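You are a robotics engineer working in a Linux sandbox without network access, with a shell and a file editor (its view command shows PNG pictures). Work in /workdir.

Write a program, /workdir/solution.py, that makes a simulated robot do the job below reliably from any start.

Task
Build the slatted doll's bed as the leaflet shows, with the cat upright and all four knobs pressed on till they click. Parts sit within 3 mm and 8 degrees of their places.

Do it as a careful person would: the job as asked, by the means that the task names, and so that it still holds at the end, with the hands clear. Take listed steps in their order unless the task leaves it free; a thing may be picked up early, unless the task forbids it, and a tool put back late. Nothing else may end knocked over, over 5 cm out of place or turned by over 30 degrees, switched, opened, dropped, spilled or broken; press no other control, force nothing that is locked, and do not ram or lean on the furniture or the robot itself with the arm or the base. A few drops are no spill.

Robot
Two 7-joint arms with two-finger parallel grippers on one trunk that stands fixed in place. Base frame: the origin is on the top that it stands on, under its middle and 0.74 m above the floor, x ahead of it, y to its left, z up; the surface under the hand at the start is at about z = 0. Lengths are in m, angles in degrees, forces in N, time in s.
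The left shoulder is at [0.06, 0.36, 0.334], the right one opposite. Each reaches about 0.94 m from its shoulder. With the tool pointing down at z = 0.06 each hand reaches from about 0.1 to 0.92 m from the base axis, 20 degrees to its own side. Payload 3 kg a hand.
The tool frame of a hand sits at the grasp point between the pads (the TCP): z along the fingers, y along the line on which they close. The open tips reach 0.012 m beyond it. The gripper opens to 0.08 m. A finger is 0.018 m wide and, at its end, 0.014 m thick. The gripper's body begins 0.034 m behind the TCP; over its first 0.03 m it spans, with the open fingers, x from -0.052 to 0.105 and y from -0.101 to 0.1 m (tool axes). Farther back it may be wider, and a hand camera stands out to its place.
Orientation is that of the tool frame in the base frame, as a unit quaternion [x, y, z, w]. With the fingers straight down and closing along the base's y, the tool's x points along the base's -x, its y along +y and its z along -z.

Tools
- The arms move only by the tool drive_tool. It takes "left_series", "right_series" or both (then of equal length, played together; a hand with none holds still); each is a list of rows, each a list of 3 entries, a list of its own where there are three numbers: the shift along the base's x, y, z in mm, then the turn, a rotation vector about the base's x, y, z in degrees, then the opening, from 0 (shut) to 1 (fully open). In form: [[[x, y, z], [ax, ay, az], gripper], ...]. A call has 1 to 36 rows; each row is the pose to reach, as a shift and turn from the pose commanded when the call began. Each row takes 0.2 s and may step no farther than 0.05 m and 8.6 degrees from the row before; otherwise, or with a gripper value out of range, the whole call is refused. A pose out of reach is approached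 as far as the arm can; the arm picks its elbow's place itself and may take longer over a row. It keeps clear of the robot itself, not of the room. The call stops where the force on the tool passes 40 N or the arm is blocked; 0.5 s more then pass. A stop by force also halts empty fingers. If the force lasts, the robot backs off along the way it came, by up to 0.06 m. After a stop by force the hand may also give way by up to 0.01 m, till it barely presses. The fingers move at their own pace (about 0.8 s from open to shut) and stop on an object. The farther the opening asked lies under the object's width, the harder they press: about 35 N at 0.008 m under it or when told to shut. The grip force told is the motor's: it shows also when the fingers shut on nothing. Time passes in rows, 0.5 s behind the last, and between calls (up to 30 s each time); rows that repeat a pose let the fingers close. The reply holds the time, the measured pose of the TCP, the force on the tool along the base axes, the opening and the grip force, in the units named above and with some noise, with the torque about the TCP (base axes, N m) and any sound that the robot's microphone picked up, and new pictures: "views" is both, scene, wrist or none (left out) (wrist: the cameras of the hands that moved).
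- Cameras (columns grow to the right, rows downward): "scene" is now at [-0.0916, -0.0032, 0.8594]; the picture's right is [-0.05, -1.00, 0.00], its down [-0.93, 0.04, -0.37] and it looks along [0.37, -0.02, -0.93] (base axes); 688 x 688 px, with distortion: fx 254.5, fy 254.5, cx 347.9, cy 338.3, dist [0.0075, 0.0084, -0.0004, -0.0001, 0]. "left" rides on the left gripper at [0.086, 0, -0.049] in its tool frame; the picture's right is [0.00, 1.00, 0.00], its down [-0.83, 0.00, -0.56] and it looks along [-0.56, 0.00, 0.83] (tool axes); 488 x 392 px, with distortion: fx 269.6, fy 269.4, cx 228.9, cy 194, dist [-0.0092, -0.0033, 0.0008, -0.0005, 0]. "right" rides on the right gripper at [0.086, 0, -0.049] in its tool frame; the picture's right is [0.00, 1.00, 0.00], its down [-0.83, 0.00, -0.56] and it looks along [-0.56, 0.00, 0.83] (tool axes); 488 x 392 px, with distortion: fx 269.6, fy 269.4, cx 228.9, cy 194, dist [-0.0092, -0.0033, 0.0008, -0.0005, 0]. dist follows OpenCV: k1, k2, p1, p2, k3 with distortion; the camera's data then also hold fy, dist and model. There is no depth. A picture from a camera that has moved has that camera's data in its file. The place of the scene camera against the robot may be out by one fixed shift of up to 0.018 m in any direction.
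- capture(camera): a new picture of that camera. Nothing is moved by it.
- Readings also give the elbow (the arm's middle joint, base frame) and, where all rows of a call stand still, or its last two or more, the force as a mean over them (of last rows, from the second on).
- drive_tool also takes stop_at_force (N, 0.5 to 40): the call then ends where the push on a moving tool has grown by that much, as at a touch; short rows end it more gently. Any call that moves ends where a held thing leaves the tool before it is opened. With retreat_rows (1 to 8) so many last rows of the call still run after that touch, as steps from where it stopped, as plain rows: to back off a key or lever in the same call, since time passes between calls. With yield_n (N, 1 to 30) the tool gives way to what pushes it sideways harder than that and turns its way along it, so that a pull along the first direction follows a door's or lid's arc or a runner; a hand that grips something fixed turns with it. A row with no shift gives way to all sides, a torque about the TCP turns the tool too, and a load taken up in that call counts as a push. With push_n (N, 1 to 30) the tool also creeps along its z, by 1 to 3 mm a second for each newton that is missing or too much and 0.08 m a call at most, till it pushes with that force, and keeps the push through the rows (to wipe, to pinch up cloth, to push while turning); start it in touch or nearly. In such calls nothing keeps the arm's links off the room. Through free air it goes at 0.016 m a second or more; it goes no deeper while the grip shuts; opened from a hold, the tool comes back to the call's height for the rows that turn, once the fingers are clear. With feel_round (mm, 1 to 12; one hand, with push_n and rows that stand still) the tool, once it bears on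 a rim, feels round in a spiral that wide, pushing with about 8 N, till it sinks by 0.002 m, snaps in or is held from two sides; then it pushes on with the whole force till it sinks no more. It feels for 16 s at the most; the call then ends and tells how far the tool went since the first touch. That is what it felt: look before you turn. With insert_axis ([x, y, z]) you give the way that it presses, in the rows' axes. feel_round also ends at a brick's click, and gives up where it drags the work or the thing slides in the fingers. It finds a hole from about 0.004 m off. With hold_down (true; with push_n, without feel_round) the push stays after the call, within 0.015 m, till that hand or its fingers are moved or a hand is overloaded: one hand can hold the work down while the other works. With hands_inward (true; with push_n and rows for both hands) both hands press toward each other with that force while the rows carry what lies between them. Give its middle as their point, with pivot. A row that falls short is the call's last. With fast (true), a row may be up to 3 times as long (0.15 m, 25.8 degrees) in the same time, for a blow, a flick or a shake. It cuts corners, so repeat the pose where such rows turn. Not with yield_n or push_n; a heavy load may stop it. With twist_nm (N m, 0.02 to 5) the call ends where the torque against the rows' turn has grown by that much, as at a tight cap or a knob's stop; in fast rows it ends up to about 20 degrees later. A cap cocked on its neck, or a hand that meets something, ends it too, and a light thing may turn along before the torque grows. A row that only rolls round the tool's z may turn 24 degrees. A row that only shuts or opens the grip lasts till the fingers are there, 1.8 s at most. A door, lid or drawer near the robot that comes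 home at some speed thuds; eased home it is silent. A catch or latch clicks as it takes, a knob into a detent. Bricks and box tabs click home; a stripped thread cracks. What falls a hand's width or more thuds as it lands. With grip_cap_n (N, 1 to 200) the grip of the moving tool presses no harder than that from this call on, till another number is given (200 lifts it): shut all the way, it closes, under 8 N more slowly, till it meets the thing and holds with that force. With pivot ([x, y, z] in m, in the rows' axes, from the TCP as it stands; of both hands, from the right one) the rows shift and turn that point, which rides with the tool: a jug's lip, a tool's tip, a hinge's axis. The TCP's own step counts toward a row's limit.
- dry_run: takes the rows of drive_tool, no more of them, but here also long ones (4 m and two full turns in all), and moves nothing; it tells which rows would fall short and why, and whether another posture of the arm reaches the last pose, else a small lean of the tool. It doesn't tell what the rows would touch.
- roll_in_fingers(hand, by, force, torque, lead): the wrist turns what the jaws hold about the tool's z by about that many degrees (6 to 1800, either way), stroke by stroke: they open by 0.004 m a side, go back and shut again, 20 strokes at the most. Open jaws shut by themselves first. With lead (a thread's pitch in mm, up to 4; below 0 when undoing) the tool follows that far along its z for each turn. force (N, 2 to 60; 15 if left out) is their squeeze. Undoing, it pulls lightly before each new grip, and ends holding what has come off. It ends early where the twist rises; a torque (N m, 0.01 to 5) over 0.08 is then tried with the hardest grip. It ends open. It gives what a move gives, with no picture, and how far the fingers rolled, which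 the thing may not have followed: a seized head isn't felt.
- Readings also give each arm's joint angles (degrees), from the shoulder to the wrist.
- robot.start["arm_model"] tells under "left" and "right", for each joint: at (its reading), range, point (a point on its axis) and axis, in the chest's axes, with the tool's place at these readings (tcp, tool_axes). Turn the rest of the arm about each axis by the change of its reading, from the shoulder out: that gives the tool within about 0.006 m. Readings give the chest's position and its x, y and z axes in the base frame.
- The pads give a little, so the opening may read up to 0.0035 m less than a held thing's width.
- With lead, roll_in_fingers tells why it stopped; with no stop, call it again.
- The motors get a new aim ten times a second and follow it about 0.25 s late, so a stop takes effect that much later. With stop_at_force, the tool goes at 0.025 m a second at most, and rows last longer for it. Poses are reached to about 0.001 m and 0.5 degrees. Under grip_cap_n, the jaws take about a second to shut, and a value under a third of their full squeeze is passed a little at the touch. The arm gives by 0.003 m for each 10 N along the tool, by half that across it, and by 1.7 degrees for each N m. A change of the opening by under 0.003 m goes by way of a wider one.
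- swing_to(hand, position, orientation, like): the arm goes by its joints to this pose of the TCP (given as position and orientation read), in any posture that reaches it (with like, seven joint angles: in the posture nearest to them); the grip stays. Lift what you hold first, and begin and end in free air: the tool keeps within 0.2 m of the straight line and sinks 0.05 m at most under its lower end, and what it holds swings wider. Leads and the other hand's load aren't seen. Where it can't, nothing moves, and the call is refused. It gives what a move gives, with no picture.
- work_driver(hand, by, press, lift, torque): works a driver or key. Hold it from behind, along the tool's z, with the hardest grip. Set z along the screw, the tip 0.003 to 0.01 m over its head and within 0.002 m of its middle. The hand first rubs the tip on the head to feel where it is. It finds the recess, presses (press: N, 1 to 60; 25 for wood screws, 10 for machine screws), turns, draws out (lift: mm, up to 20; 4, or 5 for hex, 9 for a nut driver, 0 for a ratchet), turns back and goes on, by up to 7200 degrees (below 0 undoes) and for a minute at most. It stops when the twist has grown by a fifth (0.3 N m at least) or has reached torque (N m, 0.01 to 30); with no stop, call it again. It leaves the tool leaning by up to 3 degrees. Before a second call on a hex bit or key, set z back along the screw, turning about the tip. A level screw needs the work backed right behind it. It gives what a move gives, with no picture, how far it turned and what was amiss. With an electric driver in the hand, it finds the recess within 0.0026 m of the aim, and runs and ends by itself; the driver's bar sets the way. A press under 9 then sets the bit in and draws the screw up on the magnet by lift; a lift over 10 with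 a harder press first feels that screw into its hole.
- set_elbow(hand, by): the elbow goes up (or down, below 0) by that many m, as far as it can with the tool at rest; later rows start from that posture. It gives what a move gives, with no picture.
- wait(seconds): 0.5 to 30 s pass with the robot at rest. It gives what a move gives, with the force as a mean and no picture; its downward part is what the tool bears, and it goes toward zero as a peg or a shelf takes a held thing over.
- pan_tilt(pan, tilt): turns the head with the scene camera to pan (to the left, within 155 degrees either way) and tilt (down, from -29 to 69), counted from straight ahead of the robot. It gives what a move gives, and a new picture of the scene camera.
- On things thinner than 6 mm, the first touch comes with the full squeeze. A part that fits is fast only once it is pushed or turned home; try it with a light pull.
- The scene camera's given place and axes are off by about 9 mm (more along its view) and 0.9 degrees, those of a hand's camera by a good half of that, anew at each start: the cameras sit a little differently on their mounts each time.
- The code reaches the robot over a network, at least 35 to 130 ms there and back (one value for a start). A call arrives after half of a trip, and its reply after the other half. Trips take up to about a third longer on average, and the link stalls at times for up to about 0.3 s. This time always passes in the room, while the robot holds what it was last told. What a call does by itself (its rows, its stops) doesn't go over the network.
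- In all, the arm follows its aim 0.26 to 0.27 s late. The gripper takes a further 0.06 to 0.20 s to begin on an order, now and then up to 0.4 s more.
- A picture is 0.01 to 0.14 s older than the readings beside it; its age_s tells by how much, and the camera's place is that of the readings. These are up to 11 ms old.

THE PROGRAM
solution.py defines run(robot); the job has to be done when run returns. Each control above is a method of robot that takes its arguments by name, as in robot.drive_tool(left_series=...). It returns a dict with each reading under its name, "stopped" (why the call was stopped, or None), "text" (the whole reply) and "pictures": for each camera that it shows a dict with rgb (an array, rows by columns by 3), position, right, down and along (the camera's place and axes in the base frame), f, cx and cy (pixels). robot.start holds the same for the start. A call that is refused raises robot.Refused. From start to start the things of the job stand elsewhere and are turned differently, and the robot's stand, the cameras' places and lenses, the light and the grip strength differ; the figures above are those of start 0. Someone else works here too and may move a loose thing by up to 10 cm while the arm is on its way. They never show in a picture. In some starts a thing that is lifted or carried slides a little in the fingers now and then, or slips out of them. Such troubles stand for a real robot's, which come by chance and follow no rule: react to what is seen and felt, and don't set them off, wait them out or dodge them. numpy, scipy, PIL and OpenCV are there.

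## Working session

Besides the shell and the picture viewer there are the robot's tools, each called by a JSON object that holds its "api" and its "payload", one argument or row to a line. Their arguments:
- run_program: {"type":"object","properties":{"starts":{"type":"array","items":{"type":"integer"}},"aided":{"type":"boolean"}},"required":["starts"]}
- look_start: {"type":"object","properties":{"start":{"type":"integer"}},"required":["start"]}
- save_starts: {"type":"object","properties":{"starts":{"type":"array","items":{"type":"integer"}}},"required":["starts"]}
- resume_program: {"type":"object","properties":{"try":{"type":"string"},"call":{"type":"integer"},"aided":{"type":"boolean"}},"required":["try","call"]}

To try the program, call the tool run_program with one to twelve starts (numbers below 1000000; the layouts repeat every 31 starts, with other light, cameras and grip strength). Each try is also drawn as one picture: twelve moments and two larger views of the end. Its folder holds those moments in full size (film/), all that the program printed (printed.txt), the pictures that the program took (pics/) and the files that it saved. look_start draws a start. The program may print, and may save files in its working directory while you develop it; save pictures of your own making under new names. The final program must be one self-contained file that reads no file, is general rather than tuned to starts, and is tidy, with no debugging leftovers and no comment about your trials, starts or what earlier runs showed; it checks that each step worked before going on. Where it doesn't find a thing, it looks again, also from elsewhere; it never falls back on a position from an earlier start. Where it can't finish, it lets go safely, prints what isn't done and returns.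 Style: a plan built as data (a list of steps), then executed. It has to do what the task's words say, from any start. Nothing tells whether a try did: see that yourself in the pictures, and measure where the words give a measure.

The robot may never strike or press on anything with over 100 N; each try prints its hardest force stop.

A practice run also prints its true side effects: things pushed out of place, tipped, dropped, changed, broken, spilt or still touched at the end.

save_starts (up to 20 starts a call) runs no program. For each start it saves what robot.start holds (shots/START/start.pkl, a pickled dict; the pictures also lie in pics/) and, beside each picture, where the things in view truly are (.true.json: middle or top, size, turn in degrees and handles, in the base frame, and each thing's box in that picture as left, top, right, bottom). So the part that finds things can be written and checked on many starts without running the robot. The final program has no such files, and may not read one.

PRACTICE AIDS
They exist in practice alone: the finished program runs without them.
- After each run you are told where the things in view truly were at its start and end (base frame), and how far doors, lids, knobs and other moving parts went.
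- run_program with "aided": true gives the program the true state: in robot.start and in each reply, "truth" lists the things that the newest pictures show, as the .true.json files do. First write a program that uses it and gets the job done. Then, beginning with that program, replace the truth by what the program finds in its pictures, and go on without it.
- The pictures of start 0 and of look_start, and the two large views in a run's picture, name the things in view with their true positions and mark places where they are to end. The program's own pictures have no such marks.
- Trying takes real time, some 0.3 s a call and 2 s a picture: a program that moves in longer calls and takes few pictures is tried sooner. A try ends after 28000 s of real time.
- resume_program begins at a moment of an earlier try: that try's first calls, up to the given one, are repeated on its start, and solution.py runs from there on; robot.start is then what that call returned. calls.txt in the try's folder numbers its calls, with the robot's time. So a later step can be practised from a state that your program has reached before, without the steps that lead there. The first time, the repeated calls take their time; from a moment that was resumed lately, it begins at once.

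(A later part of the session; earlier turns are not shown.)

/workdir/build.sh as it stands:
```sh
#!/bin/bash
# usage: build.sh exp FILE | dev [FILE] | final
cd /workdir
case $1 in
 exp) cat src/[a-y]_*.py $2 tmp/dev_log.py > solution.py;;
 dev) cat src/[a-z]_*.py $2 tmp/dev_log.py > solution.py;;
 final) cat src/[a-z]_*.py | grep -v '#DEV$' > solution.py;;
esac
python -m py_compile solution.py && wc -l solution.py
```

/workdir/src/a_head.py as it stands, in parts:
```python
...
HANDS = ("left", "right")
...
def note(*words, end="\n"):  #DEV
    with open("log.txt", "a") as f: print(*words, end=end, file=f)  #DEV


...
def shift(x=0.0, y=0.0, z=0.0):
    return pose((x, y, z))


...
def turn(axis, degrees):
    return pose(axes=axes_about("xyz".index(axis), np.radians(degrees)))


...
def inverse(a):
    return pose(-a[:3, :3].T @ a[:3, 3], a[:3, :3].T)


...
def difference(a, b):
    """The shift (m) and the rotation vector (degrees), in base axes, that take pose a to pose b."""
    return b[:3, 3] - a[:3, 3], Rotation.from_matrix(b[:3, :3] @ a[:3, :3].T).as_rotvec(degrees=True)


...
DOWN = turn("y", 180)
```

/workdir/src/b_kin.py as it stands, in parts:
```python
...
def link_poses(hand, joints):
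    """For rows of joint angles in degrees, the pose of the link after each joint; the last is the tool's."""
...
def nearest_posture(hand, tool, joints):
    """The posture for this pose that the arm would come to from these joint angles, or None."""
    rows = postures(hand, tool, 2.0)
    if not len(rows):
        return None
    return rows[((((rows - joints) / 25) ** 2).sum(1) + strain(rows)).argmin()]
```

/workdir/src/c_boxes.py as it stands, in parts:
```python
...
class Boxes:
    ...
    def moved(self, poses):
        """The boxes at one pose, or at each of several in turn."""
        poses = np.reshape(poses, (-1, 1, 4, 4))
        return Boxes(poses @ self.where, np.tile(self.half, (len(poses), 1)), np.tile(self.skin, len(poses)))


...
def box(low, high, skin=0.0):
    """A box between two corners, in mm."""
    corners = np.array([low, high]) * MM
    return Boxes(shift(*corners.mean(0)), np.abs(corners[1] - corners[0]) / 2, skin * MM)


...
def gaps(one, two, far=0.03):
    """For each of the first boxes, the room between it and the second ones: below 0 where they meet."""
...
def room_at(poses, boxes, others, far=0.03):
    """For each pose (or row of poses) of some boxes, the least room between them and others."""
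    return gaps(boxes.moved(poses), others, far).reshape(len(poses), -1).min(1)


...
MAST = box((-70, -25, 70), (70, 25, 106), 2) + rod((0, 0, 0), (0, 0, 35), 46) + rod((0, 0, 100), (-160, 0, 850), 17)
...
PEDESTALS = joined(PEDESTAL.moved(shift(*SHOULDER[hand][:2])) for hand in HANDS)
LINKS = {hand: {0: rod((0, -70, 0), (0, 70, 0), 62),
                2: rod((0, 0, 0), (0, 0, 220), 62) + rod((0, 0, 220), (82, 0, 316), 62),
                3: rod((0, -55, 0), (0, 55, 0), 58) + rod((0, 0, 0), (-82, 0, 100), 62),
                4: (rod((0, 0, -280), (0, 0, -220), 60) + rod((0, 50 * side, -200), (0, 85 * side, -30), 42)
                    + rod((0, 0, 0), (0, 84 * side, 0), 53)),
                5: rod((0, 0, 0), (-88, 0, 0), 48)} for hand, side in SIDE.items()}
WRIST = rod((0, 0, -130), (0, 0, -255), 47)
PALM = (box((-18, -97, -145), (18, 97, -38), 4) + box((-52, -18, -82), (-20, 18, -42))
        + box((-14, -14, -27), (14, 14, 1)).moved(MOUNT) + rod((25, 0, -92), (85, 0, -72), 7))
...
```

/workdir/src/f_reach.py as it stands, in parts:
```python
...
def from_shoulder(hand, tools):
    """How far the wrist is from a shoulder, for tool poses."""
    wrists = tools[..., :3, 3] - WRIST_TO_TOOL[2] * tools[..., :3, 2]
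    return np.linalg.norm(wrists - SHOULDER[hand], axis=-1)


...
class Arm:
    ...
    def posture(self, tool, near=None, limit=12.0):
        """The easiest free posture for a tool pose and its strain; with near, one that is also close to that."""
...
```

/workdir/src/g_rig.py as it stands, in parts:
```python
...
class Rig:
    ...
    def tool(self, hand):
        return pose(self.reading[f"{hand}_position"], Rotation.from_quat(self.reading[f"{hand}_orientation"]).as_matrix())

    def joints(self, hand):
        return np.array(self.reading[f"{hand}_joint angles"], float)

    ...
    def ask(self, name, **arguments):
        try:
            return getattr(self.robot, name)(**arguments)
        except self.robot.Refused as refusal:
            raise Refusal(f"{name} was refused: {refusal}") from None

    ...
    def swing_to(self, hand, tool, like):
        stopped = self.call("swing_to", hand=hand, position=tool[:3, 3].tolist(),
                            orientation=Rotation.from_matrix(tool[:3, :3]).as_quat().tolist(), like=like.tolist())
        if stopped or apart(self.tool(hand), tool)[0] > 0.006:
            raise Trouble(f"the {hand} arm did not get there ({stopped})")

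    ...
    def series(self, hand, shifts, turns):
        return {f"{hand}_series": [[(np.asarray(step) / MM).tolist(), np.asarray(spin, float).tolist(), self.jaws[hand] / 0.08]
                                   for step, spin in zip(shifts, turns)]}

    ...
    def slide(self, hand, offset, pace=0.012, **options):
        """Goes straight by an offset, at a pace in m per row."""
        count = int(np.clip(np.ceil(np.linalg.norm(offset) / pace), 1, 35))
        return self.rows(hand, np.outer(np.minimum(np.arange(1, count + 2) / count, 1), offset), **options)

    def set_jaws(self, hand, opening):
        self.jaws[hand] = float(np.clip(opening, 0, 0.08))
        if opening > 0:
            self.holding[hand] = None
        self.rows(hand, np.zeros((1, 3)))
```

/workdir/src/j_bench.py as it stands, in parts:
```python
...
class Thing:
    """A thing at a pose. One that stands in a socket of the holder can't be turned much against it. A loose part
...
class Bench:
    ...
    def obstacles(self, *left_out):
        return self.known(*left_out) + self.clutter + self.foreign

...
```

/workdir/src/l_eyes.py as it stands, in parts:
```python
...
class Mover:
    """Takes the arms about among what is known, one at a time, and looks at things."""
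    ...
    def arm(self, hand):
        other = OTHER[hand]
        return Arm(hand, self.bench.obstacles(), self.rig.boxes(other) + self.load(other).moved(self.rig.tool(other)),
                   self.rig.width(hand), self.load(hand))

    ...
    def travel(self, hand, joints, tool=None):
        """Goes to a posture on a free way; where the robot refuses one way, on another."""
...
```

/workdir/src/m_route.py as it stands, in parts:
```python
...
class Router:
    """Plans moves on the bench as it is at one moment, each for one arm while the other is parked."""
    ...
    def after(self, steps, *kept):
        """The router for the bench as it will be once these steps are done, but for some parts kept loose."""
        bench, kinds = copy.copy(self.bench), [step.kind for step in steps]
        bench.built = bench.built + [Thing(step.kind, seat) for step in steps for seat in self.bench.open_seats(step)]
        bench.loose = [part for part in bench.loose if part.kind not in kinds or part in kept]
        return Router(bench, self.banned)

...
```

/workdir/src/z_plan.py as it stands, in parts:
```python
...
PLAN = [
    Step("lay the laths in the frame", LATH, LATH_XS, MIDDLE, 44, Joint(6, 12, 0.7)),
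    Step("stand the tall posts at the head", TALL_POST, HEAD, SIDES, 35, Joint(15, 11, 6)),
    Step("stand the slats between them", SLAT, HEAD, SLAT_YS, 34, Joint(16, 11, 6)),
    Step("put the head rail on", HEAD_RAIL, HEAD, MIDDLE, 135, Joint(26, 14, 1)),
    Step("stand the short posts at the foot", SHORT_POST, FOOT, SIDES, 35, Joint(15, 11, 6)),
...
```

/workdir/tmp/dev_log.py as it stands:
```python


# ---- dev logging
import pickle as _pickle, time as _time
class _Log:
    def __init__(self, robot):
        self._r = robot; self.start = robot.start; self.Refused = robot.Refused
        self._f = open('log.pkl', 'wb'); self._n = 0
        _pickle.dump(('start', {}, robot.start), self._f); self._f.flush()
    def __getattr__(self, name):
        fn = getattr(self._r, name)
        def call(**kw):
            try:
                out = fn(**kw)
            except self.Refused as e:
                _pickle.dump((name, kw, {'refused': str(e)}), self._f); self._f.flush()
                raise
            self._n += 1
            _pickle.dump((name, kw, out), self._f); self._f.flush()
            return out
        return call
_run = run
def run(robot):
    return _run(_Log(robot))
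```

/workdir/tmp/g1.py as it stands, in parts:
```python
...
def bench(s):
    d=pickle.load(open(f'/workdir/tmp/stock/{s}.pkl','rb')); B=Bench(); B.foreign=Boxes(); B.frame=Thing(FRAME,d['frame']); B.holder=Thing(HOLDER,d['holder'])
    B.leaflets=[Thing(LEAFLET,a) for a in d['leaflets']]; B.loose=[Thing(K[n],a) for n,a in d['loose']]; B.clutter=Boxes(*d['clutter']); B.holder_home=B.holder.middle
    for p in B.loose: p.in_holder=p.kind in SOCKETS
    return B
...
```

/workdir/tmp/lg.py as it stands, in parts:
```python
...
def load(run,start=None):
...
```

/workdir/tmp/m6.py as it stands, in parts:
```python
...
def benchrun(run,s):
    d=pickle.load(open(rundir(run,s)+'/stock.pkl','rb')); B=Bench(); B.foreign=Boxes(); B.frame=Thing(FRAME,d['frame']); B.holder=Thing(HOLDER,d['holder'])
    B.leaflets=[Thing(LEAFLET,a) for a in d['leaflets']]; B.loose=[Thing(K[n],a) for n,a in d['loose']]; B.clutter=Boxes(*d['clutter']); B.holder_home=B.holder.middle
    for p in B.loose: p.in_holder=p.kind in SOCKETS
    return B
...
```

```bash
cd /workdir && cat > tmp/x5.py <<'EOF'
def run(robot):
    m=Mover(robot); rig=m.rig
    for hand in HANDS: rig.slide(hand,(0,0,max(.001,.37-rig.tool(hand)[2,3])),.04)
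    m.bench.foreign=box((-400,-150,0),(1200,2000,130))+box((500,-2000,0),(1200,2000,290))
    rig.set_jaws('left',.025)
    for park in ([0,-30,-62,112,-25,78,-45],):
        m.travel('right',np.array(park,float)); note('park',rig.joints('right'),rig.tool('right')[:3,3])
        for y,z,yaw in ((-.36,.07,0),(-.32,.11,180),(-.27,.07,0),(-.20,.07,0),(-.38,.11,0)):
            mk=lambda x: shift(x,y,z)@turn('z',yaw)@DOWN
            j=m.arm('left').posture(mk(.38),limit=25)[0]
            if j is None: note('no posture',y); continue
            try: m.travel('left',j,mk(.38))
            except Trouble as e: note(e); continue
            last=.38
            for x in np.arange(.365,.1,-.015):
                T=mk(x); j=nearest_posture('left',T,rig.joints('left'))
                if j is None: note('noik'); break
                try: rig.swing_to('left',T,j); last=x
                except Trouble as e: break
            jl=rig.joints('left'); arm=m.arm('left'); P=link_poses('left',jl)
            gl=min(room_at(P[:,k],l,arm.foreign,.2)[0] for k,l in LINKS['left'].items()); H=PALM+WRIST
            gh=room_at(rig.tool('left')[None],H,arm.foreign,.2)[0]; gp=room_at(rig.tool('left')[None],H,PEDESTALS,.2)[0]
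            reach=last
            for x in np.arange(last-.01,.1,-.01):
                a,b=difference(rig.tool('left'),mk(x))
                if 'every row' in rig.ask('dry_run',**rig.series('left',[a],[b]))['text']: reach=x
                else: break
            note(y,z,yaw,'swing to %.3f rows to %.3f'%(last,reach),'links %.0f hand %.0f ped %.0f'%(gl*1e3,gh*1e3,gp*1e3),'wrist %.3f'%from_shoulder('right',rig.tool('left')),jl.round())
            rig.slide('left',(.38-last,0,0.0),.025)
        m.travel('left',np.array([0,-20,0,130,0,65,0.]))
EOF
./build.sh exp tmp/x5.py; cat runs/032_start0/log.txt
```

```text
2489 solution.py
park [-53.9 -34.9  -0.9 124.9  -0.4  90.1 -44.8]
-0.36 0.07 0 swing to 0.350 rows to 0.280 links 19 hand 128 ped 113 wrist 0.295 [69. 62. -2. 60.  2. 58. 68.]
-0.32 0.11 180 swing to 0.335 rows to 0.255 links 7 hand 109 ped 160 wrist 0.278 [  66.   48.    3.   80.   -3.   52. -110.]
-0.27 0.07 0 swing to 0.275 rows to 0.245 links 17 hand 57 ped 63 wrist 0.240 [ 70.  41.   2. 100.  -2.  39.  72.]
-0.2 0.07 0 swing to 0.170 rows to 0.160 links 32 hand 22 ped 44 wrist 0.203 [ 81.  29.  -2. 122.   2.  29.  78.]
```

{"api": "run_program", "payload": {
  "starts": [0]
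}}

```text
start 0: the program ran to its end; ended at 84 s after 87 calls; force stops 0; side effects: none; picture: runs/033_start0/film.png
truly, at the start (base frame, m): doll bed frame middle [0.315, 0.071, 0.025], turned -93.0 degrees; bed lath middle [0.301, -0.094, 0.006], turned -90.0 degrees; bed lath middle [0.286, -0.163, 0.006], turned -95.0 degrees; bed lath middle [0.305, -0.217, 0.006], turned -90.0 degrees; bed lath middle [0.129, -0.014, 0.006], turned 0.0 degrees; bed lath middle [0.146, -0.214, 0.006], turned 174.0 degrees; headboard slat middle [0.346, 0.407, 0.06], turned -85.0 degrees; headboard slat middle [0.35, 0.356, 0.06], turned -85.0 degrees; headboard slat middle [0.354, 0.304, 0.06], turned -85.0 degrees; headboard slat middle [0.358, 0.252, 0.06], turned -85.0 degrees; footboard panel middle [0.29, 0.327, 0.04], turned -85.0 degrees; tall bed post middle [0.407, 0.412, 0.069], turned -85.0 degrees; tall bed post middle [0.412, 0.361, 0.069], turned -85.0 degrees; head rail middle [0.425, -0.178, 0.008], turned -170.0 degrees; short bed post middle [0.474, 0.4, 0.043], turned -10.0 degrees; short bed post middle [0.187, 0.266, 0.043], turned -83.0 degrees
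truly, at the end (base frame, m): doll bed frame middle [0.315, 0.071, 0.025], turned -93.0 degrees; bed lath middle [0.301, -0.094, 0.006], turned -90.0 degrees; bed lath middle [0.286, -0.163, 0.006], turned -95.0 degrees; bed lath middle [0.305, -0.217, 0.006], turned -90.0 degrees; bed lath middle [0.129, -0.014, 0.006], turned 0.0 degrees; bed lath middle [0.146, -0.214, 0.006], turned 174.0 degrees; headboard slat middle [0.346, 0.407, 0.06], turned -85.0 degrees; headboard slat middle [0.35, 0.356, 0.06], turned -85.0 degrees; headboard slat middle [0.354, 0.304, 0.06], turned -85.0 degrees; headboard slat middle [0.358, 0.252, 0.06], turned -85.0 degrees; footboard panel middle [0.29, 0.327, 0.04], turned -85.0 degrees; tall bed post middle [0.407, 0.412, 0.069], turned -85.0 degrees; tall bed post middle [0.412, 0.361, 0.069], turned -85.0 degrees; head rail middle [0.425, -0.178, 0.008], turned -170.0 degrees; short bed post middle [0.474, 0.4, 0.043], turned -10.0 degrees; short bed post middle [0.187, 0.266, 0.043], turned -83.0 degrees
```

```bash
cd /workdir && cat runs/033_start0/log.txt; ls runs/033_start0 runs/033_start0/film; cat runs/030_start3112/log.txt | cut -c1-260 | head -60
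```

```text
park [  0.4 -30.6 -62.  112.1 -25.5  78.2 -44.6] [ 0.1917 -0.8606  0.4627]
-0.36 0.07 0 swing to 0.275 rows to 0.275 links 3 hand 107 ped 39 wrist 0.223 [75. 56. -3. 72.  3. 52. 72.]
-0.32 0.11 180 swing to 0.275 rows to 0.195 links 5 hand 106 ped 100 wrist 0.219 [  66.   44.    8.   86.   -8.   50. -103.]
-0.27 0.07 0 swing to 0.245 rows to 0.245 links 14 hand 77 ped 41 wrist 0.213 [ 73.  39.   1. 102.  -1.  38.  74.]
-0.2 0.07 0 swing to 0.170 rows to 0.160 links 43 hand 33 ped 43 wrist 0.202 [ 75.  29.   4. 122.  -4.  29.  82.]
-0.38 0.11 0 swing to 0.275 rows to 0.245 links -3 hand 106 ped 39 wrist 0.217 [72. 57.  3. 63. -3. 60. 75.]
runs/033_start0:
calls.txt
film
film.png
log.pkl
log.txt
pics
printed.txt
solution.py

runs/033_start0/film:
00_0s.png
01_6s.png
02_18s.png
03_23s.png
04_29s.png
05_41s.png
06_47s.png
07_58s.png
08_64s.png
09_70s.png
10_82s.png
11_84s.png
calibrated 0.99 6 88.9

lath [-40.   0.] l 89 c11.8 seen 0.60 p0.78 s1.0 [ 1.4 -0.1]
 ! Trouble('there is no free way for the left arm') 114.0 [0.097 0.111 0.147]

lath [0. 0.] l 114 c14.0 seen 0.82 p0.60 s1.0 [1.1 0.6] seen 0.73 p0.95 s1.0 [-1.1 -2.4] w-0.8  | frame 0.98 [0.7 0.5] 0.08 hand 0.25/0.86
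 ! Trouble('a lath would not go in') 152.3 [0.307 0.52  0.086]

lath rest l 152 c1.9 down [-0.3 -0.1 -0.7]
lath [40.  0.] l 192 c16.0 seen 0.62 p0.74 s1.0 [-0.5 -1.4] lead lead lead lead lead lead lead lead lead lead lead lead lead lead
 ! Trouble('there is no free way for the left arm') 241.5 [0.023 0.186 0.099]

lath [40.  0.] l 242 c7.0 seen 0.75 p0.94 s1.0 [-0.6  0.2] seen 0.73 p0.91 s1.0 [ 0.2 -0. ] w-0.9  | frame 0.98 [-0.1 -0.2] 0.05 hand 0.84/0.80 > [ 0.1 -0.1 -0. ] 
 CHECK frame 0.95 | 0.50 [ 0.2  1.1 -0.4] 0.5
 CHECK frame 0.98 | 0.76 [-0.2  1.5 -0.3] 0.6
lath [-40.   0.] l 298 c4.7 seen 0.74 p0.93 s1.0 [ 1.1 -3.3] seen 0.69 p0.93 s1.0 [-0.4  3. ] w-0.8  | frame 0.99 [-0.5  1.3] 0.05 hand 0.84/0.80 > [ 0.3 -0.3  3.6] feel 7 [-3.6  1.5 -0.2] 
 CHECK frame 0.95 | 0.51 [ 0.   0.  -0.9] 0.9 | 0.53 [ 0.5 -0.2 -1.1] 1.2
lath [-80.   0.] l 340 c8.7 seen 0.76 p0.85 s1.0 [ 0.4 -0.1] seen 0.71 p0.91 s1.0 [ 0.8 -1.8] w-1.1  lead | frame 0.98 [-0.9  0.2] 0.04 hand 0.69/0.67 lead > [ 0.7 -0.6  5.5] feel 18 [-3.8 -2.7 -0.3] 
 CHECK frame 0.96 | 0.52 [ 0.1 -0.1 -0.6] 0.7 | 0.48 [ 0.2 -0.3 -0.2] 0.3 | 0.48 [ 0.8  0.1 -0.7] 0.7
 CHECK frame 0.95 | 0.54 [ 0.1 -0.2 -0.2] 0.4 | 0.66 [ 0.4 -0.3 -0.6] 0.9
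lath rest r 411 c31.0 seen 0.51 p0.69 s1.0 [0.2 2.4]
 ! Trouble('there is no free way for the right arm') 423.2 [0.099 0.109 0.147]

lath [0. 0.] l 423 c26.9 lead lead seen 0.84 p0.85 s0.9 [0.6 4.4] lead refused lead lead lead lead
 ! Trouble('there is no free way for the left arm') 469.5 [0.142 0.198 0.053]

lath rest r 470 c31.5 seen 0.52 p0.69 s1.0 [-0.7 -5.4] seen 0.70 p0.84 s0.9 [-1.6 -0.1] w-0.7  lead down [ 0.9 -0.5  0.9]
lath [0. 0.] l 515 c10.0 seen 0.77 p0.93 s1.0 [ 0.  -0.3] seen 0.67 p0.95 s1.0 [ 1.5 -0.6] w-0.8  | frame 0.96 [-0.5 -0.6] 0.1 hand 0.79/0.81 > [-0.1  0.4  4.9] feel 7 [-1.  -3.4 -0.1] 
 CHECK frame 0.98 | 0.50 [ 0.1  0.1 -0.4] 0.5 | 0.44 [ 0.3 -1.2 -1. ] 1.0 | 0.47 [ 0.7 -0.1 -0.7] 0.9 | 0.52 [ 0.  -0.6 -0.6] 0.7
 CHECK frame 0.97 | 0.57 [ 0.  -0.1 -0.4] 0.5 | 0.62 [ 0.3  0.5 -0.9] 1.1 | 0.76 [ 0.7  0.7 -0.8] 1.3
DRAG frame [15. 26.  0.] lath l 576 c40.7 | frame 0.87 [ 0.2 -1.5] 0.01 w-0.9  slid [14.4 24.7  0. ] [-2.4 -3.1  3. ] None
lath rest l 651 c33.3 seen 0.80 p0.87 s1.0 [-1.  1.] seen 0.64 p0.93 s0.8 [1.5 0.2] w-0.9  down [-1.1  0.8 -0.1]
lath [80.  0.] l 681 c17.2 seen 0.70 p0.95 s1.0 [-1.4  0.3] seen 0.65 p0.94 s0.9 [-0.1  1. ] w-1.0  lead lead lead lead lead lead lead lead refused lead lead lead lead lead
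 ! Trouble('there is no free way for the left arm') 759.6 [0.342 0.476 0.147]

lath rest l 760 c0.0 down [0.3 0.3 0.1]
lath [80.  0.] l 772 c17.2 seen 0.63 p0.82 s1.0 [-0.9  0.2] seen 0.06 p0.00 s1.0 [-2.9 -4.9]
 ! Misplaced('a lath is not where it was') 782.7 [0.458 0.05  0.057]
  fallen lath [0.85 0.1 ] (array([0.442, 0.   , 0.006]), array([0., 0., 1.]))

lath [80.  0.] l 808 c16.5 seen 0.56 p0.41 s1.0 [-0.8  0.1] seen 0.58 p0.94 s1.0 [-0.2  0.1] w-1.0  lead lead lead lead | frame 0.98 [ 0.6 -0.5] 0.06 hand 0.69/0.60
 ! Refusal('swing_to was refused: it found no way there; nothing moved') 846.2 [0.322 0.461 0.089]

lath [80.  0.] l 846 c8.4 lead lead lead lead lead lead lead lead lead lead lead lead lead lead
 ! Trouble('there is no free way for the left arm') 872.9 [0.324 0.472 0.127]
 down [ 0.5 -0.4  0.1]
```

View /workdir/runs/033_start0/film.png

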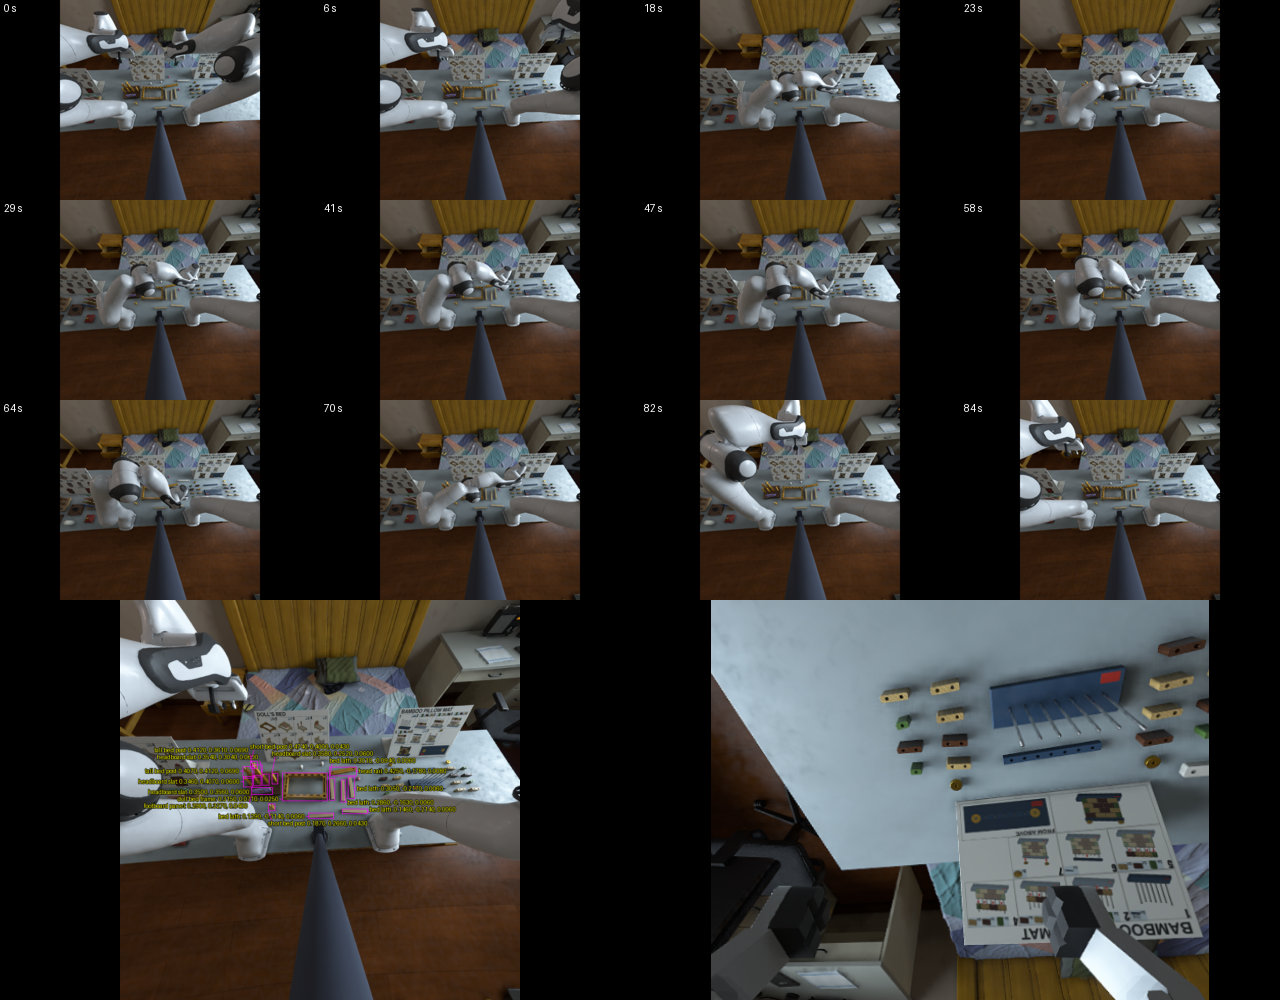

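```bash
cd /workdir && grep -n "outside" runs/030_start6216/log.txt | cut -c1-400; grep -n "outside" runs/030_start*/calls.txt | cut -c1-400 | head; cat tmp/tt.py tmp/k1.py tmp/m6.py tmp/g3.py tmp/dev_log.py tmp/r1.py
```

```text
43: ! Misplaced('the hand did not get down to a flat knob (stopped in row 9 (left hand): the arm was blocked (forearm on something outside); the commanded pose is now the measured one)') 1022.4 [ 0.196 -0.106  0.052]
47: ! Misplaced('the hand did not get down to a flat knob (stopped in row 8 (left hand): the arm was blocked (forearm on something outside); the commanded pose is now the measured one)') 1079.7 [ 0.197 -0.11   0.054]
# timeline by time: tt.py run start t0 t1
from lg import *
L=load(int(sys.argv[1]),int(sys.argv[2])); a,b=map(float,sys.argv[3:5]); t=0
for i,(name,kw,r) in enumerate(L):
    t=r.get('t',t) if name not in('capture','dry_run') else t
    if a<=t<=b:
        h=kw.get('hand') or kw.get('camera') or ('left' if 'left_series' in kw else 'right')
        if 'refused' in r: print(i,'  REF',np.round(kw.get('position',0),3),np.round(kw.get('like',0)).astype(int))
        elif name=='dry_run': print(i,'  dry',r['text'][:6],r['text'][29:120]) if 'every row' not in r['text'] else 0
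        elif name=='capture': print(i,'  pic')
        else: print(i,name[:2],h[0],r['t'],np.round(r[h+'_position'],3),np.round(r[h+'_joint angles']).astype(int),(r['stopped'] or '')[28:70])
from vis import *
import time
exec(open('/workdir/src/z_plan.py').read())
K={k.name:k for k in KIT}
def state(run,s):
    d=pickle.load(open(rundir(run,s)+'/stock.pkl','rb')); B=Bench(); B.frame=Thing(FRAME,d['frame']); B.holder=Thing(HOLDER,d['holder']); B.foreign=Boxes()
    B.leaflets=[Thing(LEAFLET,a) for a in d['leaflets']]; B.loose=[Thing(K[n],a) for n,a in d['loose']]; B.clutter=Boxes(*d['clutter'])
    C=cams(); V=getviews((run,s),C)
    for h in HANDS: C[h].mount_error,C[h].tints=d['cams'][h]
    return B,V
def near(B,kind,xy): return min(B.parts(kind),key=lambda p:np.linalg.norm(p.middle[:2]-xy))
if __name__=='__main__':
    B,V=state(28,1)
    for v in V[:0]:
        if 120<v.r['t']<215: print(v.call,v.name,v.r['t'],v.camera[:3,3].round(2),v.camera[:3,2].round(2))
    B.loose.remove(near(B,LATH,(.175,-.034)))
    W=[v for v in V if 146<v.r['t']<180][:6]
    import vis; vis.VERBOSE=2
    reg=np.array([.322,-.004])+np.array([[-.25],[.25]])
    same=B.known(*(t for t in B.things() if t.kind.paint!='pale'))
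    t=time.time(); P,m=painted_points(W,'pale',reg,B.known(),same); print(len(P),time.time()-t)
    print(streaks(P,m,.147),time.time()-t)
    sc,at=find_tumbled(W,LATH,B.known(),same,reg); print(sc,at,time.time()-t)
    sheet([draw(v,[(LATH.shape,at,B.known())],size=420) for v in W],3)
from g1 import *
from lg import rundir
def benchrun(run,s):
    d=pickle.load(open(rundir(run,s)+'/stock.pkl','rb')); B=Bench(); B.foreign=Boxes(); B.frame=Thing(FRAME,d['frame']); B.holder=Thing(HOLDER,d['holder'])
    B.leaflets=[Thing(LEAFLET,a) for a in d['leaflets']]; B.loose=[Thing(K[n],a) for n,a in d['loose']]; B.clutter=Boxes(*d['clutter']); B.holder_home=B.holder.middle
    for p in B.loose: p.in_holder=p.kind in SOCKETS
    return B
if __name__=='__main__':
  for s,off in ((30,(0,0,0)),(3109,(.015,-.026,0))):
    B=benchrun(29,s); B=B.slid(B.holder,np.array(off)); R=Router(B,{h:[] for h in HANDS}).after(PLAN[:5]); p=R.bench.parts(PANEL)[0]
    c,st=best_stances([R.at_rest('right',p),R.at_seat('right',PLAN[5],PLAN[5].seats[0])],40)
    print(s,c,[(x.above.round(),lean(x)) for x in st])
    load=PANEL.shape.boxes.moved(inverse(st[0].grip))
    A=Arm('right',R.bench.obstacles(p),parked_boxes('left'),.006,load)
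    for x in st:
        L=A.ladder(x.above); print(' room',round(A.room(x.above)*1e3,1),[(tool_pose('right',q)[:3,3].round(2).tolist(),q.round().tolist()) for q in L[::3]+L[-1:]],len(L))
    t=time.time(); w=A.way(st[0].above,st[1].above,np.random.default_rng(0)); print(w and len(w),time.time()-t)
from g1 import *
def flip(st): return '!' if abs(st.above[4])>105 else ''
for s in map(int,sys.argv[1:]):
    B=bench(s); ban={h:[] for h in HANDS}; t=time.time(); line=''
    for k,step in enumerate(PLAN):
        line+=' |'; n=0
        while B.open_seats(step):
            R=Router(B,ban); m=R.rescue(PLAN[k:]); tag='S:' if m else ''
            m=m or R.next_move(step) or R.way_out(step); n+=1
            if isinstance(m,Drag) and n<=12:
                line+=' %sDRAG[%s %s by %s %s lean%d c%.0f]'%(tag,m.thing.kind.name,(m.offset[:2]*1e3).round(),m.handle.kind.name,m.stance.hand[0],lean(m.stance),m.cost); B=B.slid(m.thing,m.offset); continue
            if m and m.target is None:
                B.loose.remove(m.part); st=m.source; held=Thing(m.part.kind,inverse(st.grip)); tag='PLUCK(w%.0f)'%(st.width*1e3)
                m2=Router(B,ban).onward(st.hand,held,st.width,None); B.loose.append(m.part)
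                m=m2 and Move(m.cost+m2.cost,m.part,st,m2.target,place=m2.place)
            if m is None or n>12:
                ps=B.parts(step.kind); seats=B.open_seats(step)
                line+=' X(%s pick%d seat%d)'%(ps and ps[0].middle[:2].round(2).tolist(),any(R.can_take(p) for p in ps),any(best_stances([R.at_seat(h,step,x)])[1] is not None for h in HANDS for x in seats))
                if ps: B.loose.remove(ps[0])
                B.built.append(Thing(step.kind,seats[0])); continue
            B.loose.remove(m.part)
            if m.seat is None: B.loose.append(m.place); tag=(tag or 'R:')+m.part.kind.name[:4]+':'
            else: B.built.append(Thing(step.kind,m.seat))
            l=(lean(m.source),lean(m.target))
            line+=' %s%s%.0f'%(tag,m.source.hand[0],m.cost)+('/%d,%d'%l if max(l)>31 else '')+('c' if abs(m.source.tool[2,1])>.04 else '')+flip(m.source)+flip(m.target)
    print(s,line,'t',round(time.time()-t),flush=True)


# ---- dev logging
import pickle as _pickle, time as _time
class _Log:
    def __init__(self, robot):
        self._r = robot; self.start = robot.start; self.Refused = robot.Refused
        self._f = open('log.pkl', 'wb'); self._n = 0
        _pickle.dump(('start', {}, robot.start), self._f); self._f.flush()
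    def __getattr__(self, name):
        fn = getattr(self._r, name)
        def call(**kw):
            try:
                out = fn(**kw)
            except self.Refused as e:
                _pickle.dump((name, kw, {'refused': str(e)}), self._f); self._f.flush()
                raise
            self._n += 1
            _pickle.dump((name, kw, out), self._f); self._f.flush()
            return out
        return call
_run = run
def run(robot):
    return _run(_Log(robot))


np.set_printoptions(suppress=True, linewidth=200)
def dump(b):
    import pickle
    B = b.bench
    pickle.dump(dict(frame=B.frame.at, holder=B.holder and B.holder.at, leaflets=[l.at for l in B.leaflets], loose=[(p.kind.name, p.at) for p in B.loose], clutter=((B.clutter+B.foreign).where, (B.clutter+B.foreign).half), cams={h: (c.mount_error, c.tints) for h, c in b.rig.cameras.items()}), open('stock.pkl', 'wb'))
```

```bash
cd /workdir/tmp && cat g1.py | head -30; cat lg.py; cat > x6.py <<'EOF'
from m6 import *
from lg import load
B=benchrun(30,6216); L=load(30,6216)
R=Router(B,{h:[] for h in HANDS}).after(PLAN[:8]); Bn=R.bench
for i,(name,kw,r) in enumerate(L):
    if 'outside' in (r.get('stopped') or ''):
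        j=np.array(r['left_joint angles']); P=link_poses('left',j); print(i,r['t'],j,r['left_ft_force'])
        for k,l in LINKS['left'].items():
            print(k,[ (n,gaps(l.moved(P[:,k]),o,.2).round(3)) for n,o in (('mast',MAST),('things',Bn.obstacles()),('ped',PEDESTALS))])
EOF
python x6.py
```

```text
import sys,glob,pickle,time
exec(''.join(open(f).read() for f in sorted(glob.glob('/workdir/src/[a-z]_*.py'))))
np.set_printoptions(precision=1,suppress=True,linewidth=170)
K={k.name:k for k in KIT}
def bench(s):
    d=pickle.load(open(f'/workdir/tmp/stock/{s}.pkl','rb')); B=Bench(); B.foreign=Boxes(); B.frame=Thing(FRAME,d['frame']); B.holder=Thing(HOLDER,d['holder'])
    B.leaflets=[Thing(LEAFLET,a) for a in d['leaflets']]; B.loose=[Thing(K[n],a) for n,a in d['loose']]; B.clutter=Boxes(*d['clutter']); B.holder_home=B.holder.middle
    for p in B.loose: p.in_holder=p.kind in SOCKETS
    return B
def lean(st): return round(np.degrees(np.arccos(np.clip(-st.tool[2,2],-1,1))))
def router(s): return Router(bench(s),{h:[] for h in HANDS})
import pickle,sys,numpy as np,glob
sys.path.insert(0,'/workdir')
np.set_printoptions(precision=4,suppress=True,linewidth=170)
def rundir(run,start=None):
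    return sorted(glob.glob(f'/workdir/runs/{int(run):03d}_*' if start is None else f'/workdir/runs/{int(run):03d}_start{start}'))[0]
def load(run,start=None):
    if isinstance(run,tuple): run,start=run
    out=[]
    with open(rundir(run,start)+'/log.pkl','rb') as f:
        while True:
            try: out.append(pickle.load(f))
            except Exception: break
    return out
609 1020.2 [  59.3   27.5   11.3  137.3  -19.7   15.7 -181.7] [0.1, -0.5, 0.7]
0 [('mast', array([0.2])), ('things', array([0.189])), ('ped', array([-0.062]))]
2 [('mast', array([0.2, 0.2])), ('things', array([0.2, 0.2])), ('ped', array([-0.062,  0.152]))]
3 [('mast', array([0.176, 0.197])), ('things', array([0.2, 0.2])), ('ped', array([0.2, 0.2]))]
4 [('mast', array([0.183, 0.079, 0.065])), ('things', array([ 0.2  ,  0.035, -0.006])), ('ped', array([0.2, 0.2, 0.2]))]
5 [('mast', array([0.125])), ('things', array([0.051])), ('ped', array([0.176]))]
645 1077.6 [  61.9   27.2    9.3  136.9  -15.8   15.9 -169.7] [0.6, 0.3, 0.2]
0 [('mast', array([0.2])), ('things', array([0.191])), ('ped', array([-0.062]))]
2 [('mast', array([0.2, 0.2])), ('things', array([0.2, 0.2])), ('ped', array([-0.062,  0.152]))]
3 [('mast', array([0.169, 0.19 ])), ('things', array([0.2, 0.2])), ('ped', array([0.2, 0.2]))]
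4 [('mast', array([0.177, 0.078, 0.064])), ('things', array([ 0.2  ,  0.035, -0.005])), ('ped', array([0.2, 0.2, 0.2]))]
5 [('mast', array([0.124])), ('things', array([0.05])), ('ped', array([0.174]))]
```

```bash
cd /workdir && python - <<'EOF'
from PIL import Image
import glob
f=sorted(glob.glob('runs/030_start3112/film/*'))
print(f)
im=Image.open('runs/030_start3112/film.png'); print(im.size)
EOF
cd tmp; python tt.py 30 3112 100 115 | cut -c1-200 | head -50; ls stock
```

```text
['runs/030_start3112/film/00_0s.png', 'runs/030_start3112/film/01_31s.png', 'runs/030_start3112/film/02_73s.png', 'runs/030_start3112/film/03_122s.png', 'runs/030_start3112/film/04_157s.png', 'runs/030_start3112/film/05_200s.png', 'runs/030_start3112/film/06_281s.png', 'runs/030_start3112/film/07_352s.png', 'runs/030_start3112/film/08_452s.png', 'runs/030_start3112/film/09_561s.png', 'runs/030_start3112/film/10_794s.png', 'runs/030_start3112/film/11_902s.png']
(1280, 1000)
49 dr l 110.0 [0.265 0.631 0.188] [ -60  -13    3  155   13   55 -156] 
50 sw l 112.1 [0.35  0.263 0.198] [ -15  -25   30  161   28   59 -171] 
51 sw l 114.0 [0.097 0.111 0.147] [  21  -37   64  166   46   65 -189] 
52   pic
0.pkl
0.png
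1.pkl
1.png
10.pkl
10.png
11.pkl
11.png
12.pkl
12.png
13.pkl
13.png
14.pkl
16.pkl
16.png
17.pkl
18.pkl
19.pkl
2.pkl
2.png
20.pkl
22.pkl
23.pkl
24.pkl
25.pkl
26.pkl
28.pkl
29.pkl
3.pkl
3.png
4.pkl
4.png
5.pkl
5.png
6.pkl
6.png
7.pkl
7.png
8.pkl
8.png
9.pkl
9.png
```

View /workdir/runs/030_start3112/film.png

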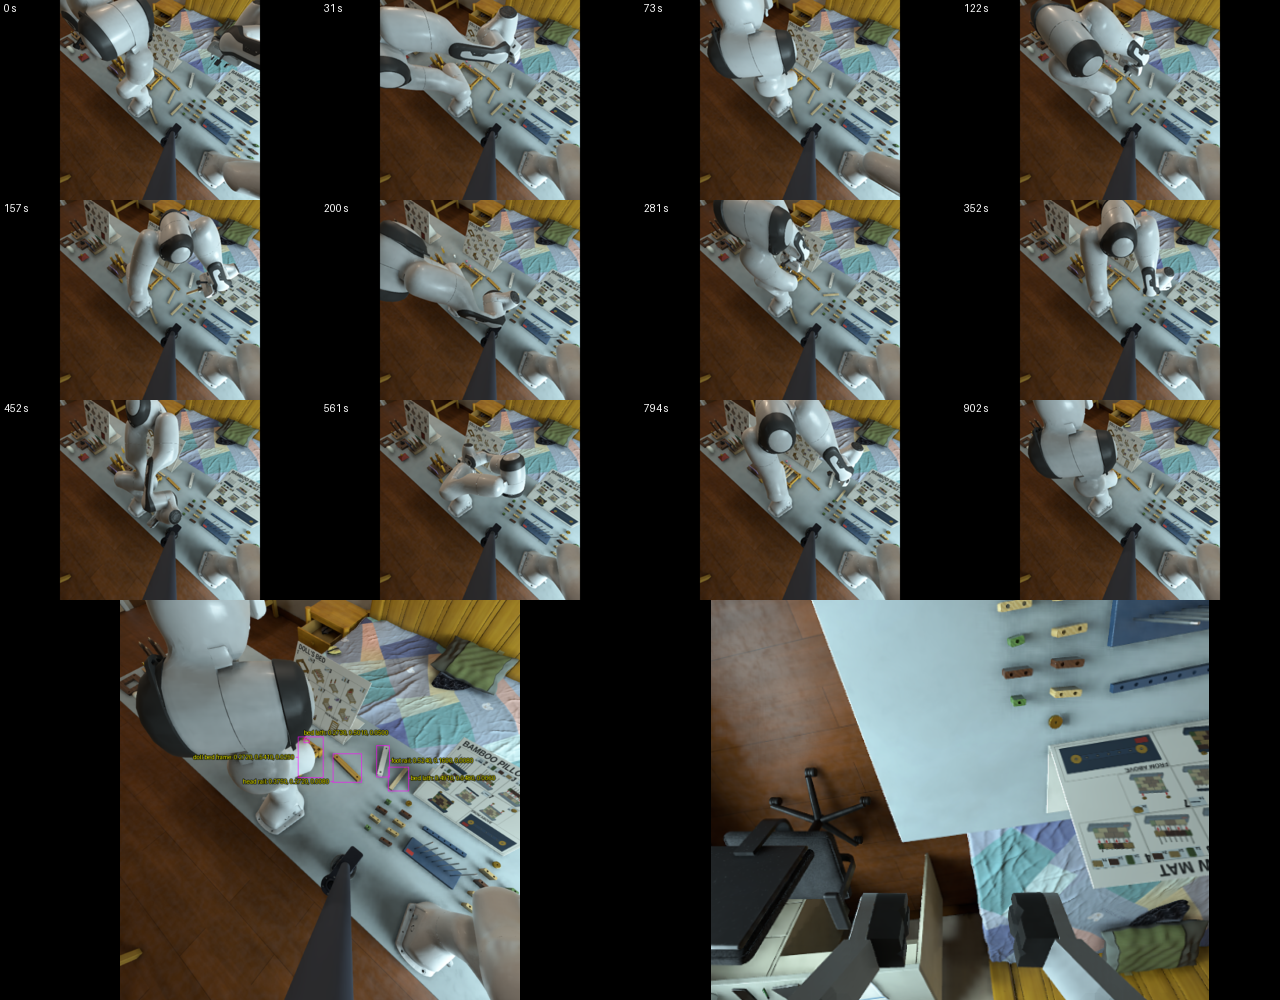

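View /workdir/tmp/stock/12.png

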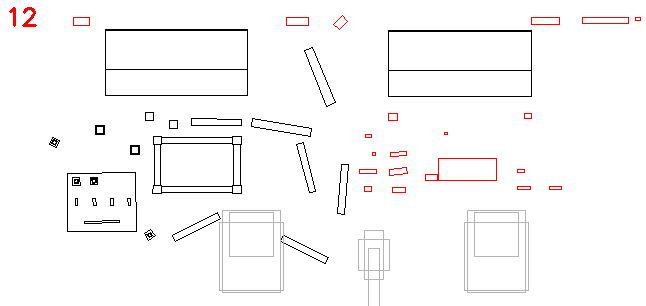

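```bash
cd /workdir/tmp; python tt.py 30 3112 700 762 | cut -c1-200 | head -70
```

```text
396 sw l 702.3 [0.341 0.477 0.327] [-134   80  128  154  -51   96   26] 
397   REF [0.304 0.461 0.086] [-139   43   89  172  -83   44   29]
398 sw l 704.0 [0.362 0.475 0.189] [-137   62  109  163  -66   70   28] 
399   REF [0.304 0.461 0.086] [-139   43   89  172  -83   44   29]
400   dry left h ow 7, 8, 9 (row 7: the arm would meet the robot's body; short by 0.013 m and 1.0 degrees; a
402 dr l 706.7 [0.34  0.471 0.13 ] [-150   29  115  170  -56   35   17] 
403   REF [0.304 0.461 0.086] [-139   43   89  172  -83   44   29]
404   dry left h ow 5, 6, 7, 8, 9 (row 5: the arm would meet the robot's body; short by 0.005 m and 0.0 degr
406 dr l 708.8 [0.323 0.472 0.112] [-156   22  118  173  -53   26   13] 
407   REF [0.304 0.461 0.086] [-139   43   89  172  -83   44   29]
408   dry left h ow 3, 4, 5, 6, 7, 8, 9 (row 3: the arm would meet the robot's body; short by 0.004 m and 0.
409   dry left h ow 3, 4, 5 (row 3: the arm would meet the robot's body; short by 0.004 m and 0.0 degrees; a
411 dr l 710.7 [0.318 0.472 0.112] [-157   23  117  174  -53   27   12] 
412   REF [0.304 0.461 0.086] [-139   43   89  172  -83   44   29]
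413   dry left h ow 3, 4, 5, 6, 7, 8, 9 (row 3: the arm would meet the robot's body; short by 0.005 m and 0.
414   dry left h ow 3, 4, 5 (row 3: the arm would meet the robot's body; short by 0.005 m and 0.0 degrees; a
416 dr l 712.5 [0.318 0.472 0.112] [-157   23  117  174  -53   27   12] 
417   REF [0.304 0.461 0.086] [-139   43   89  172  -83   44   29]
418   dry left h ow 3, 4, 5, 6, 7, 8, 9 (row 3: the arm would meet the robot's body; short by 0.005 m and 1.
419   dry left h ow 3, 4, 5 (row 3: the arm would meet the robot's body; short by 0.005 m and 1.0 degrees; a
421 dr l 714.5 [0.318 0.472 0.112] [-157   23  117  174  -53   27   12] 
422   REF [0.304 0.461 0.086] [-139   43   89  172  -83   44   29]
423   dry left h ow 3, 4, 5, 6, 7, 8, 9 (row 3: the arm would meet the robot's body; short by 0.004 m and 1.
424   dry left h ow 3, 4, 5 (row 3: the arm would meet the robot's body; short by 0.004 m and 1.0 degrees; a
426 dr l 716.2 [0.318 0.472 0.112] [-157   23  117  174  -53   27   12] 
427   REF [0.304 0.461 0.086] [-139   43   89  172  -83   44   29]
428   dry left h ow 3, 4, 5, 6, 7, 8, 9 (row 3: the arm would meet the robot's body; short by 0.004 m and 1.
429   dry left h ow 3, 4, 5 (row 3: the arm would meet the robot's body; short by 0.004 m and 1.0 degrees; a
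431 dr l 718.2 [0.318 0.472 0.112] [-157   23  117  174  -53   27   12] 
432   REF [0.304 0.461 0.086] [-139   43   89  172  -83   44   29]
433   dry left h ow 3, 4, 5, 6, 7, 8, 9 (row 3: the arm would meet the robot's body; short by 0.005 m and 1.
434   dry left h ow 3, 4, 5 (row 3: the arm would meet the robot's body; short by 0.005 m and 1.0 degrees; a
436 dr l 720.1 [0.318 0.472 0.112] [-157   23  117  174  -53   27   12] 
437   REF [0.304 0.461 0.086] [-139   43   89  172  -83   44   29]
438   dry left h ow 2, 3, 4, 5, 6, 7, 8, 9 (row 2: the arm would meet the robot's body; short by 0.003 m and
439   dry left h ow 2, 3, 4, 5 (row 2: the arm would meet the robot's body; short by 0.003 m and 0.0 degrees
440   dry left h ow 2 (row 2: the arm would meet the robot's body; short by 0.003 m and 0.0 degrees; another
441 sw l 723.1 [0.221 0.522 0.129] [-141   57   82  149  -36   91   20] 
442   REF [0.341 0.476 0.146] [-139   63   99  166  -74   66   26]
444 dr l 728.8 [0.341 0.477 0.146] [-72 -33  63 170  51  39 -57] 
445 sw l 731.1 [0.245 0.561 0.284] [-78 -26  27 148  11  90 -64] 
446 sw l 734.0 [0.198 0.457 0.134] [-106   25   72  154  -23   89  -21] 
447 sw l 736.6 [0.341 0.477 0.266] [-137   80  120  160  -58   90   26] 
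448   REF [0.304 0.461 0.086] [-139   43   89  172  -83   44   29]
449   REF [0.348 0.468 0.164] [-138   62  104  166  -71   67   27]
450   dry left h ow 8, 10, 11, 12 (row 8: the arm would meet the robot's body; short by 0.01 m and 0.0 degre
452 dr l 740.1 [0.348 0.467 0.163] [-145   46  112  168  -60   52   21] 
453 sw l 741.9 [0.335 0.41  0.236] [-128   52  123  158  -43   85   28] 
454   REF [0.304 0.461 0.086] [-139   43   89  172  -83   44   29]
455 sw l 743.4 [0.335 0.459 0.145] [-133   48  106  165  -63   65   29] 
456   REF [0.304 0.461 0.086] [-139   43   89  172  -83   44   29]
457   dry left h ow 7, 8, 9 (row 7: the arm would meet the robot's body; short by 0.006 m and 1.0 degrees; a
459 dr l 746.1 [0.322 0.466 0.111] [-149   24  115  171  -54   35   18] 
460 sw l 748.6 [0.278 0.47  0.211] [-141   72  104  156  -40   94   36] 
461   REF [0.304 0.461 0.086] [-139   43   89  172  -83   44   29]
462   REF [0.305 0.483 0.129] [-140   58   96  164  -61   69   33]
463   dry left h ow 8, 9, 10 (row 8: the arm would meet the robot's body; short by 0.005 m and 2.0 degrees; 
465 dr l 751.5 [0.304 0.483 0.13 ] [-142   51   99  165  -58   64   30] 
466 sw l 753.8 [0.19  0.787 0.191] [-137   28   65  122  -15   79   15] 
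467   REF [0.341 0.476 0.146] [-139   63   99  166  -74   66   26]
468 sw l 755.5 [0.272 0.629 0.118] [-138   42   82  144  -42   70   19] 
469   REF [0.341 0.476 0.146] [-139   63   99  166  -74   66   26]
471 dr l 759.6 [0.342 0.476 0.147] [-69 -31  59 170  48  37 -54] 
```

```bash
cd /workdir/tmp && python - <<'EOF'
import pickle,shutil
for s in (15,21,27,30):
    shutil.copy(f'/workdir/runs/029_start{s}/stock.pkl',f'/workdir/tmp/stock/{s}.pkl')
s=open('g3.py').read()
s=s.replace("held=Thing(m.part.kind,inverse(st.grip)); tag","held=Thing(m.part.kind,inverse(st.grip)); held.origin=m.part; tag")
s=s.replace("from g1 import *\n","from g1 import *\nimport os,g1\nif os.environ.get('PB'): g1.PARKED=np.array([0.,-30,-62,112,-25,78,-45]); g1.CROWDED=.24\n")
open('g3.py','w').write(s)
EOF
export OMP_NUM_THREADS=1 OPENBLAS_NUM_THREADS=1
(timeout 550 python g3.py 12 21 27 30 11 9 19 15 > A.txt 2>&1 &) ; PB=1 timeout 550 python g3.py 12 21 27 30 11 9 19 15 > B.txt 2>&1; sleep 5; cat A.txt; echo; cat B.txt
```

```text
12  | l13 l9 l16 R:lath:l28 l8 DRAG[frame [ -26. -148.] by lath l lean15 c38] R:lath:l24 r10 | l3 l11/45,45 | l9/45,45 l7 l9 l7 | l9 | l3 l14/45,45 | l8/45,45 | r4 | l2 l8/45,45 | l4 l13/45,45 t 79
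21  | S:shor:r7/45,45 r7 r1 r2 r6 l9 | l0 l5 | l1 l1 l3 l4 | l2 | r0 l15 | l1 | R:foot:l23c r0 | l0 R:ball:r14 l3 | r0 r5 t 69

12  | l13 l9 l16 R:lath:l28 l8 DRAG[frame [ -26. -148.] by lath l lean15 c33] R:lath:l20 r6 | l3 l11/45,45 | l9/45,45 l7 l9 l7 | l9 | l3 l14/45,45 | l8/45,45 | r1 | l2 l8/45,45 | l4 l13/45,45 t 76
21  | r4 r1 r2 r2 l9 | l0 l5 | l1 l1 l3 l4 | l2 | l9 r11 | l1 | R:foot:l23c r0 | l0 r11 | r0 r4 t 61
```

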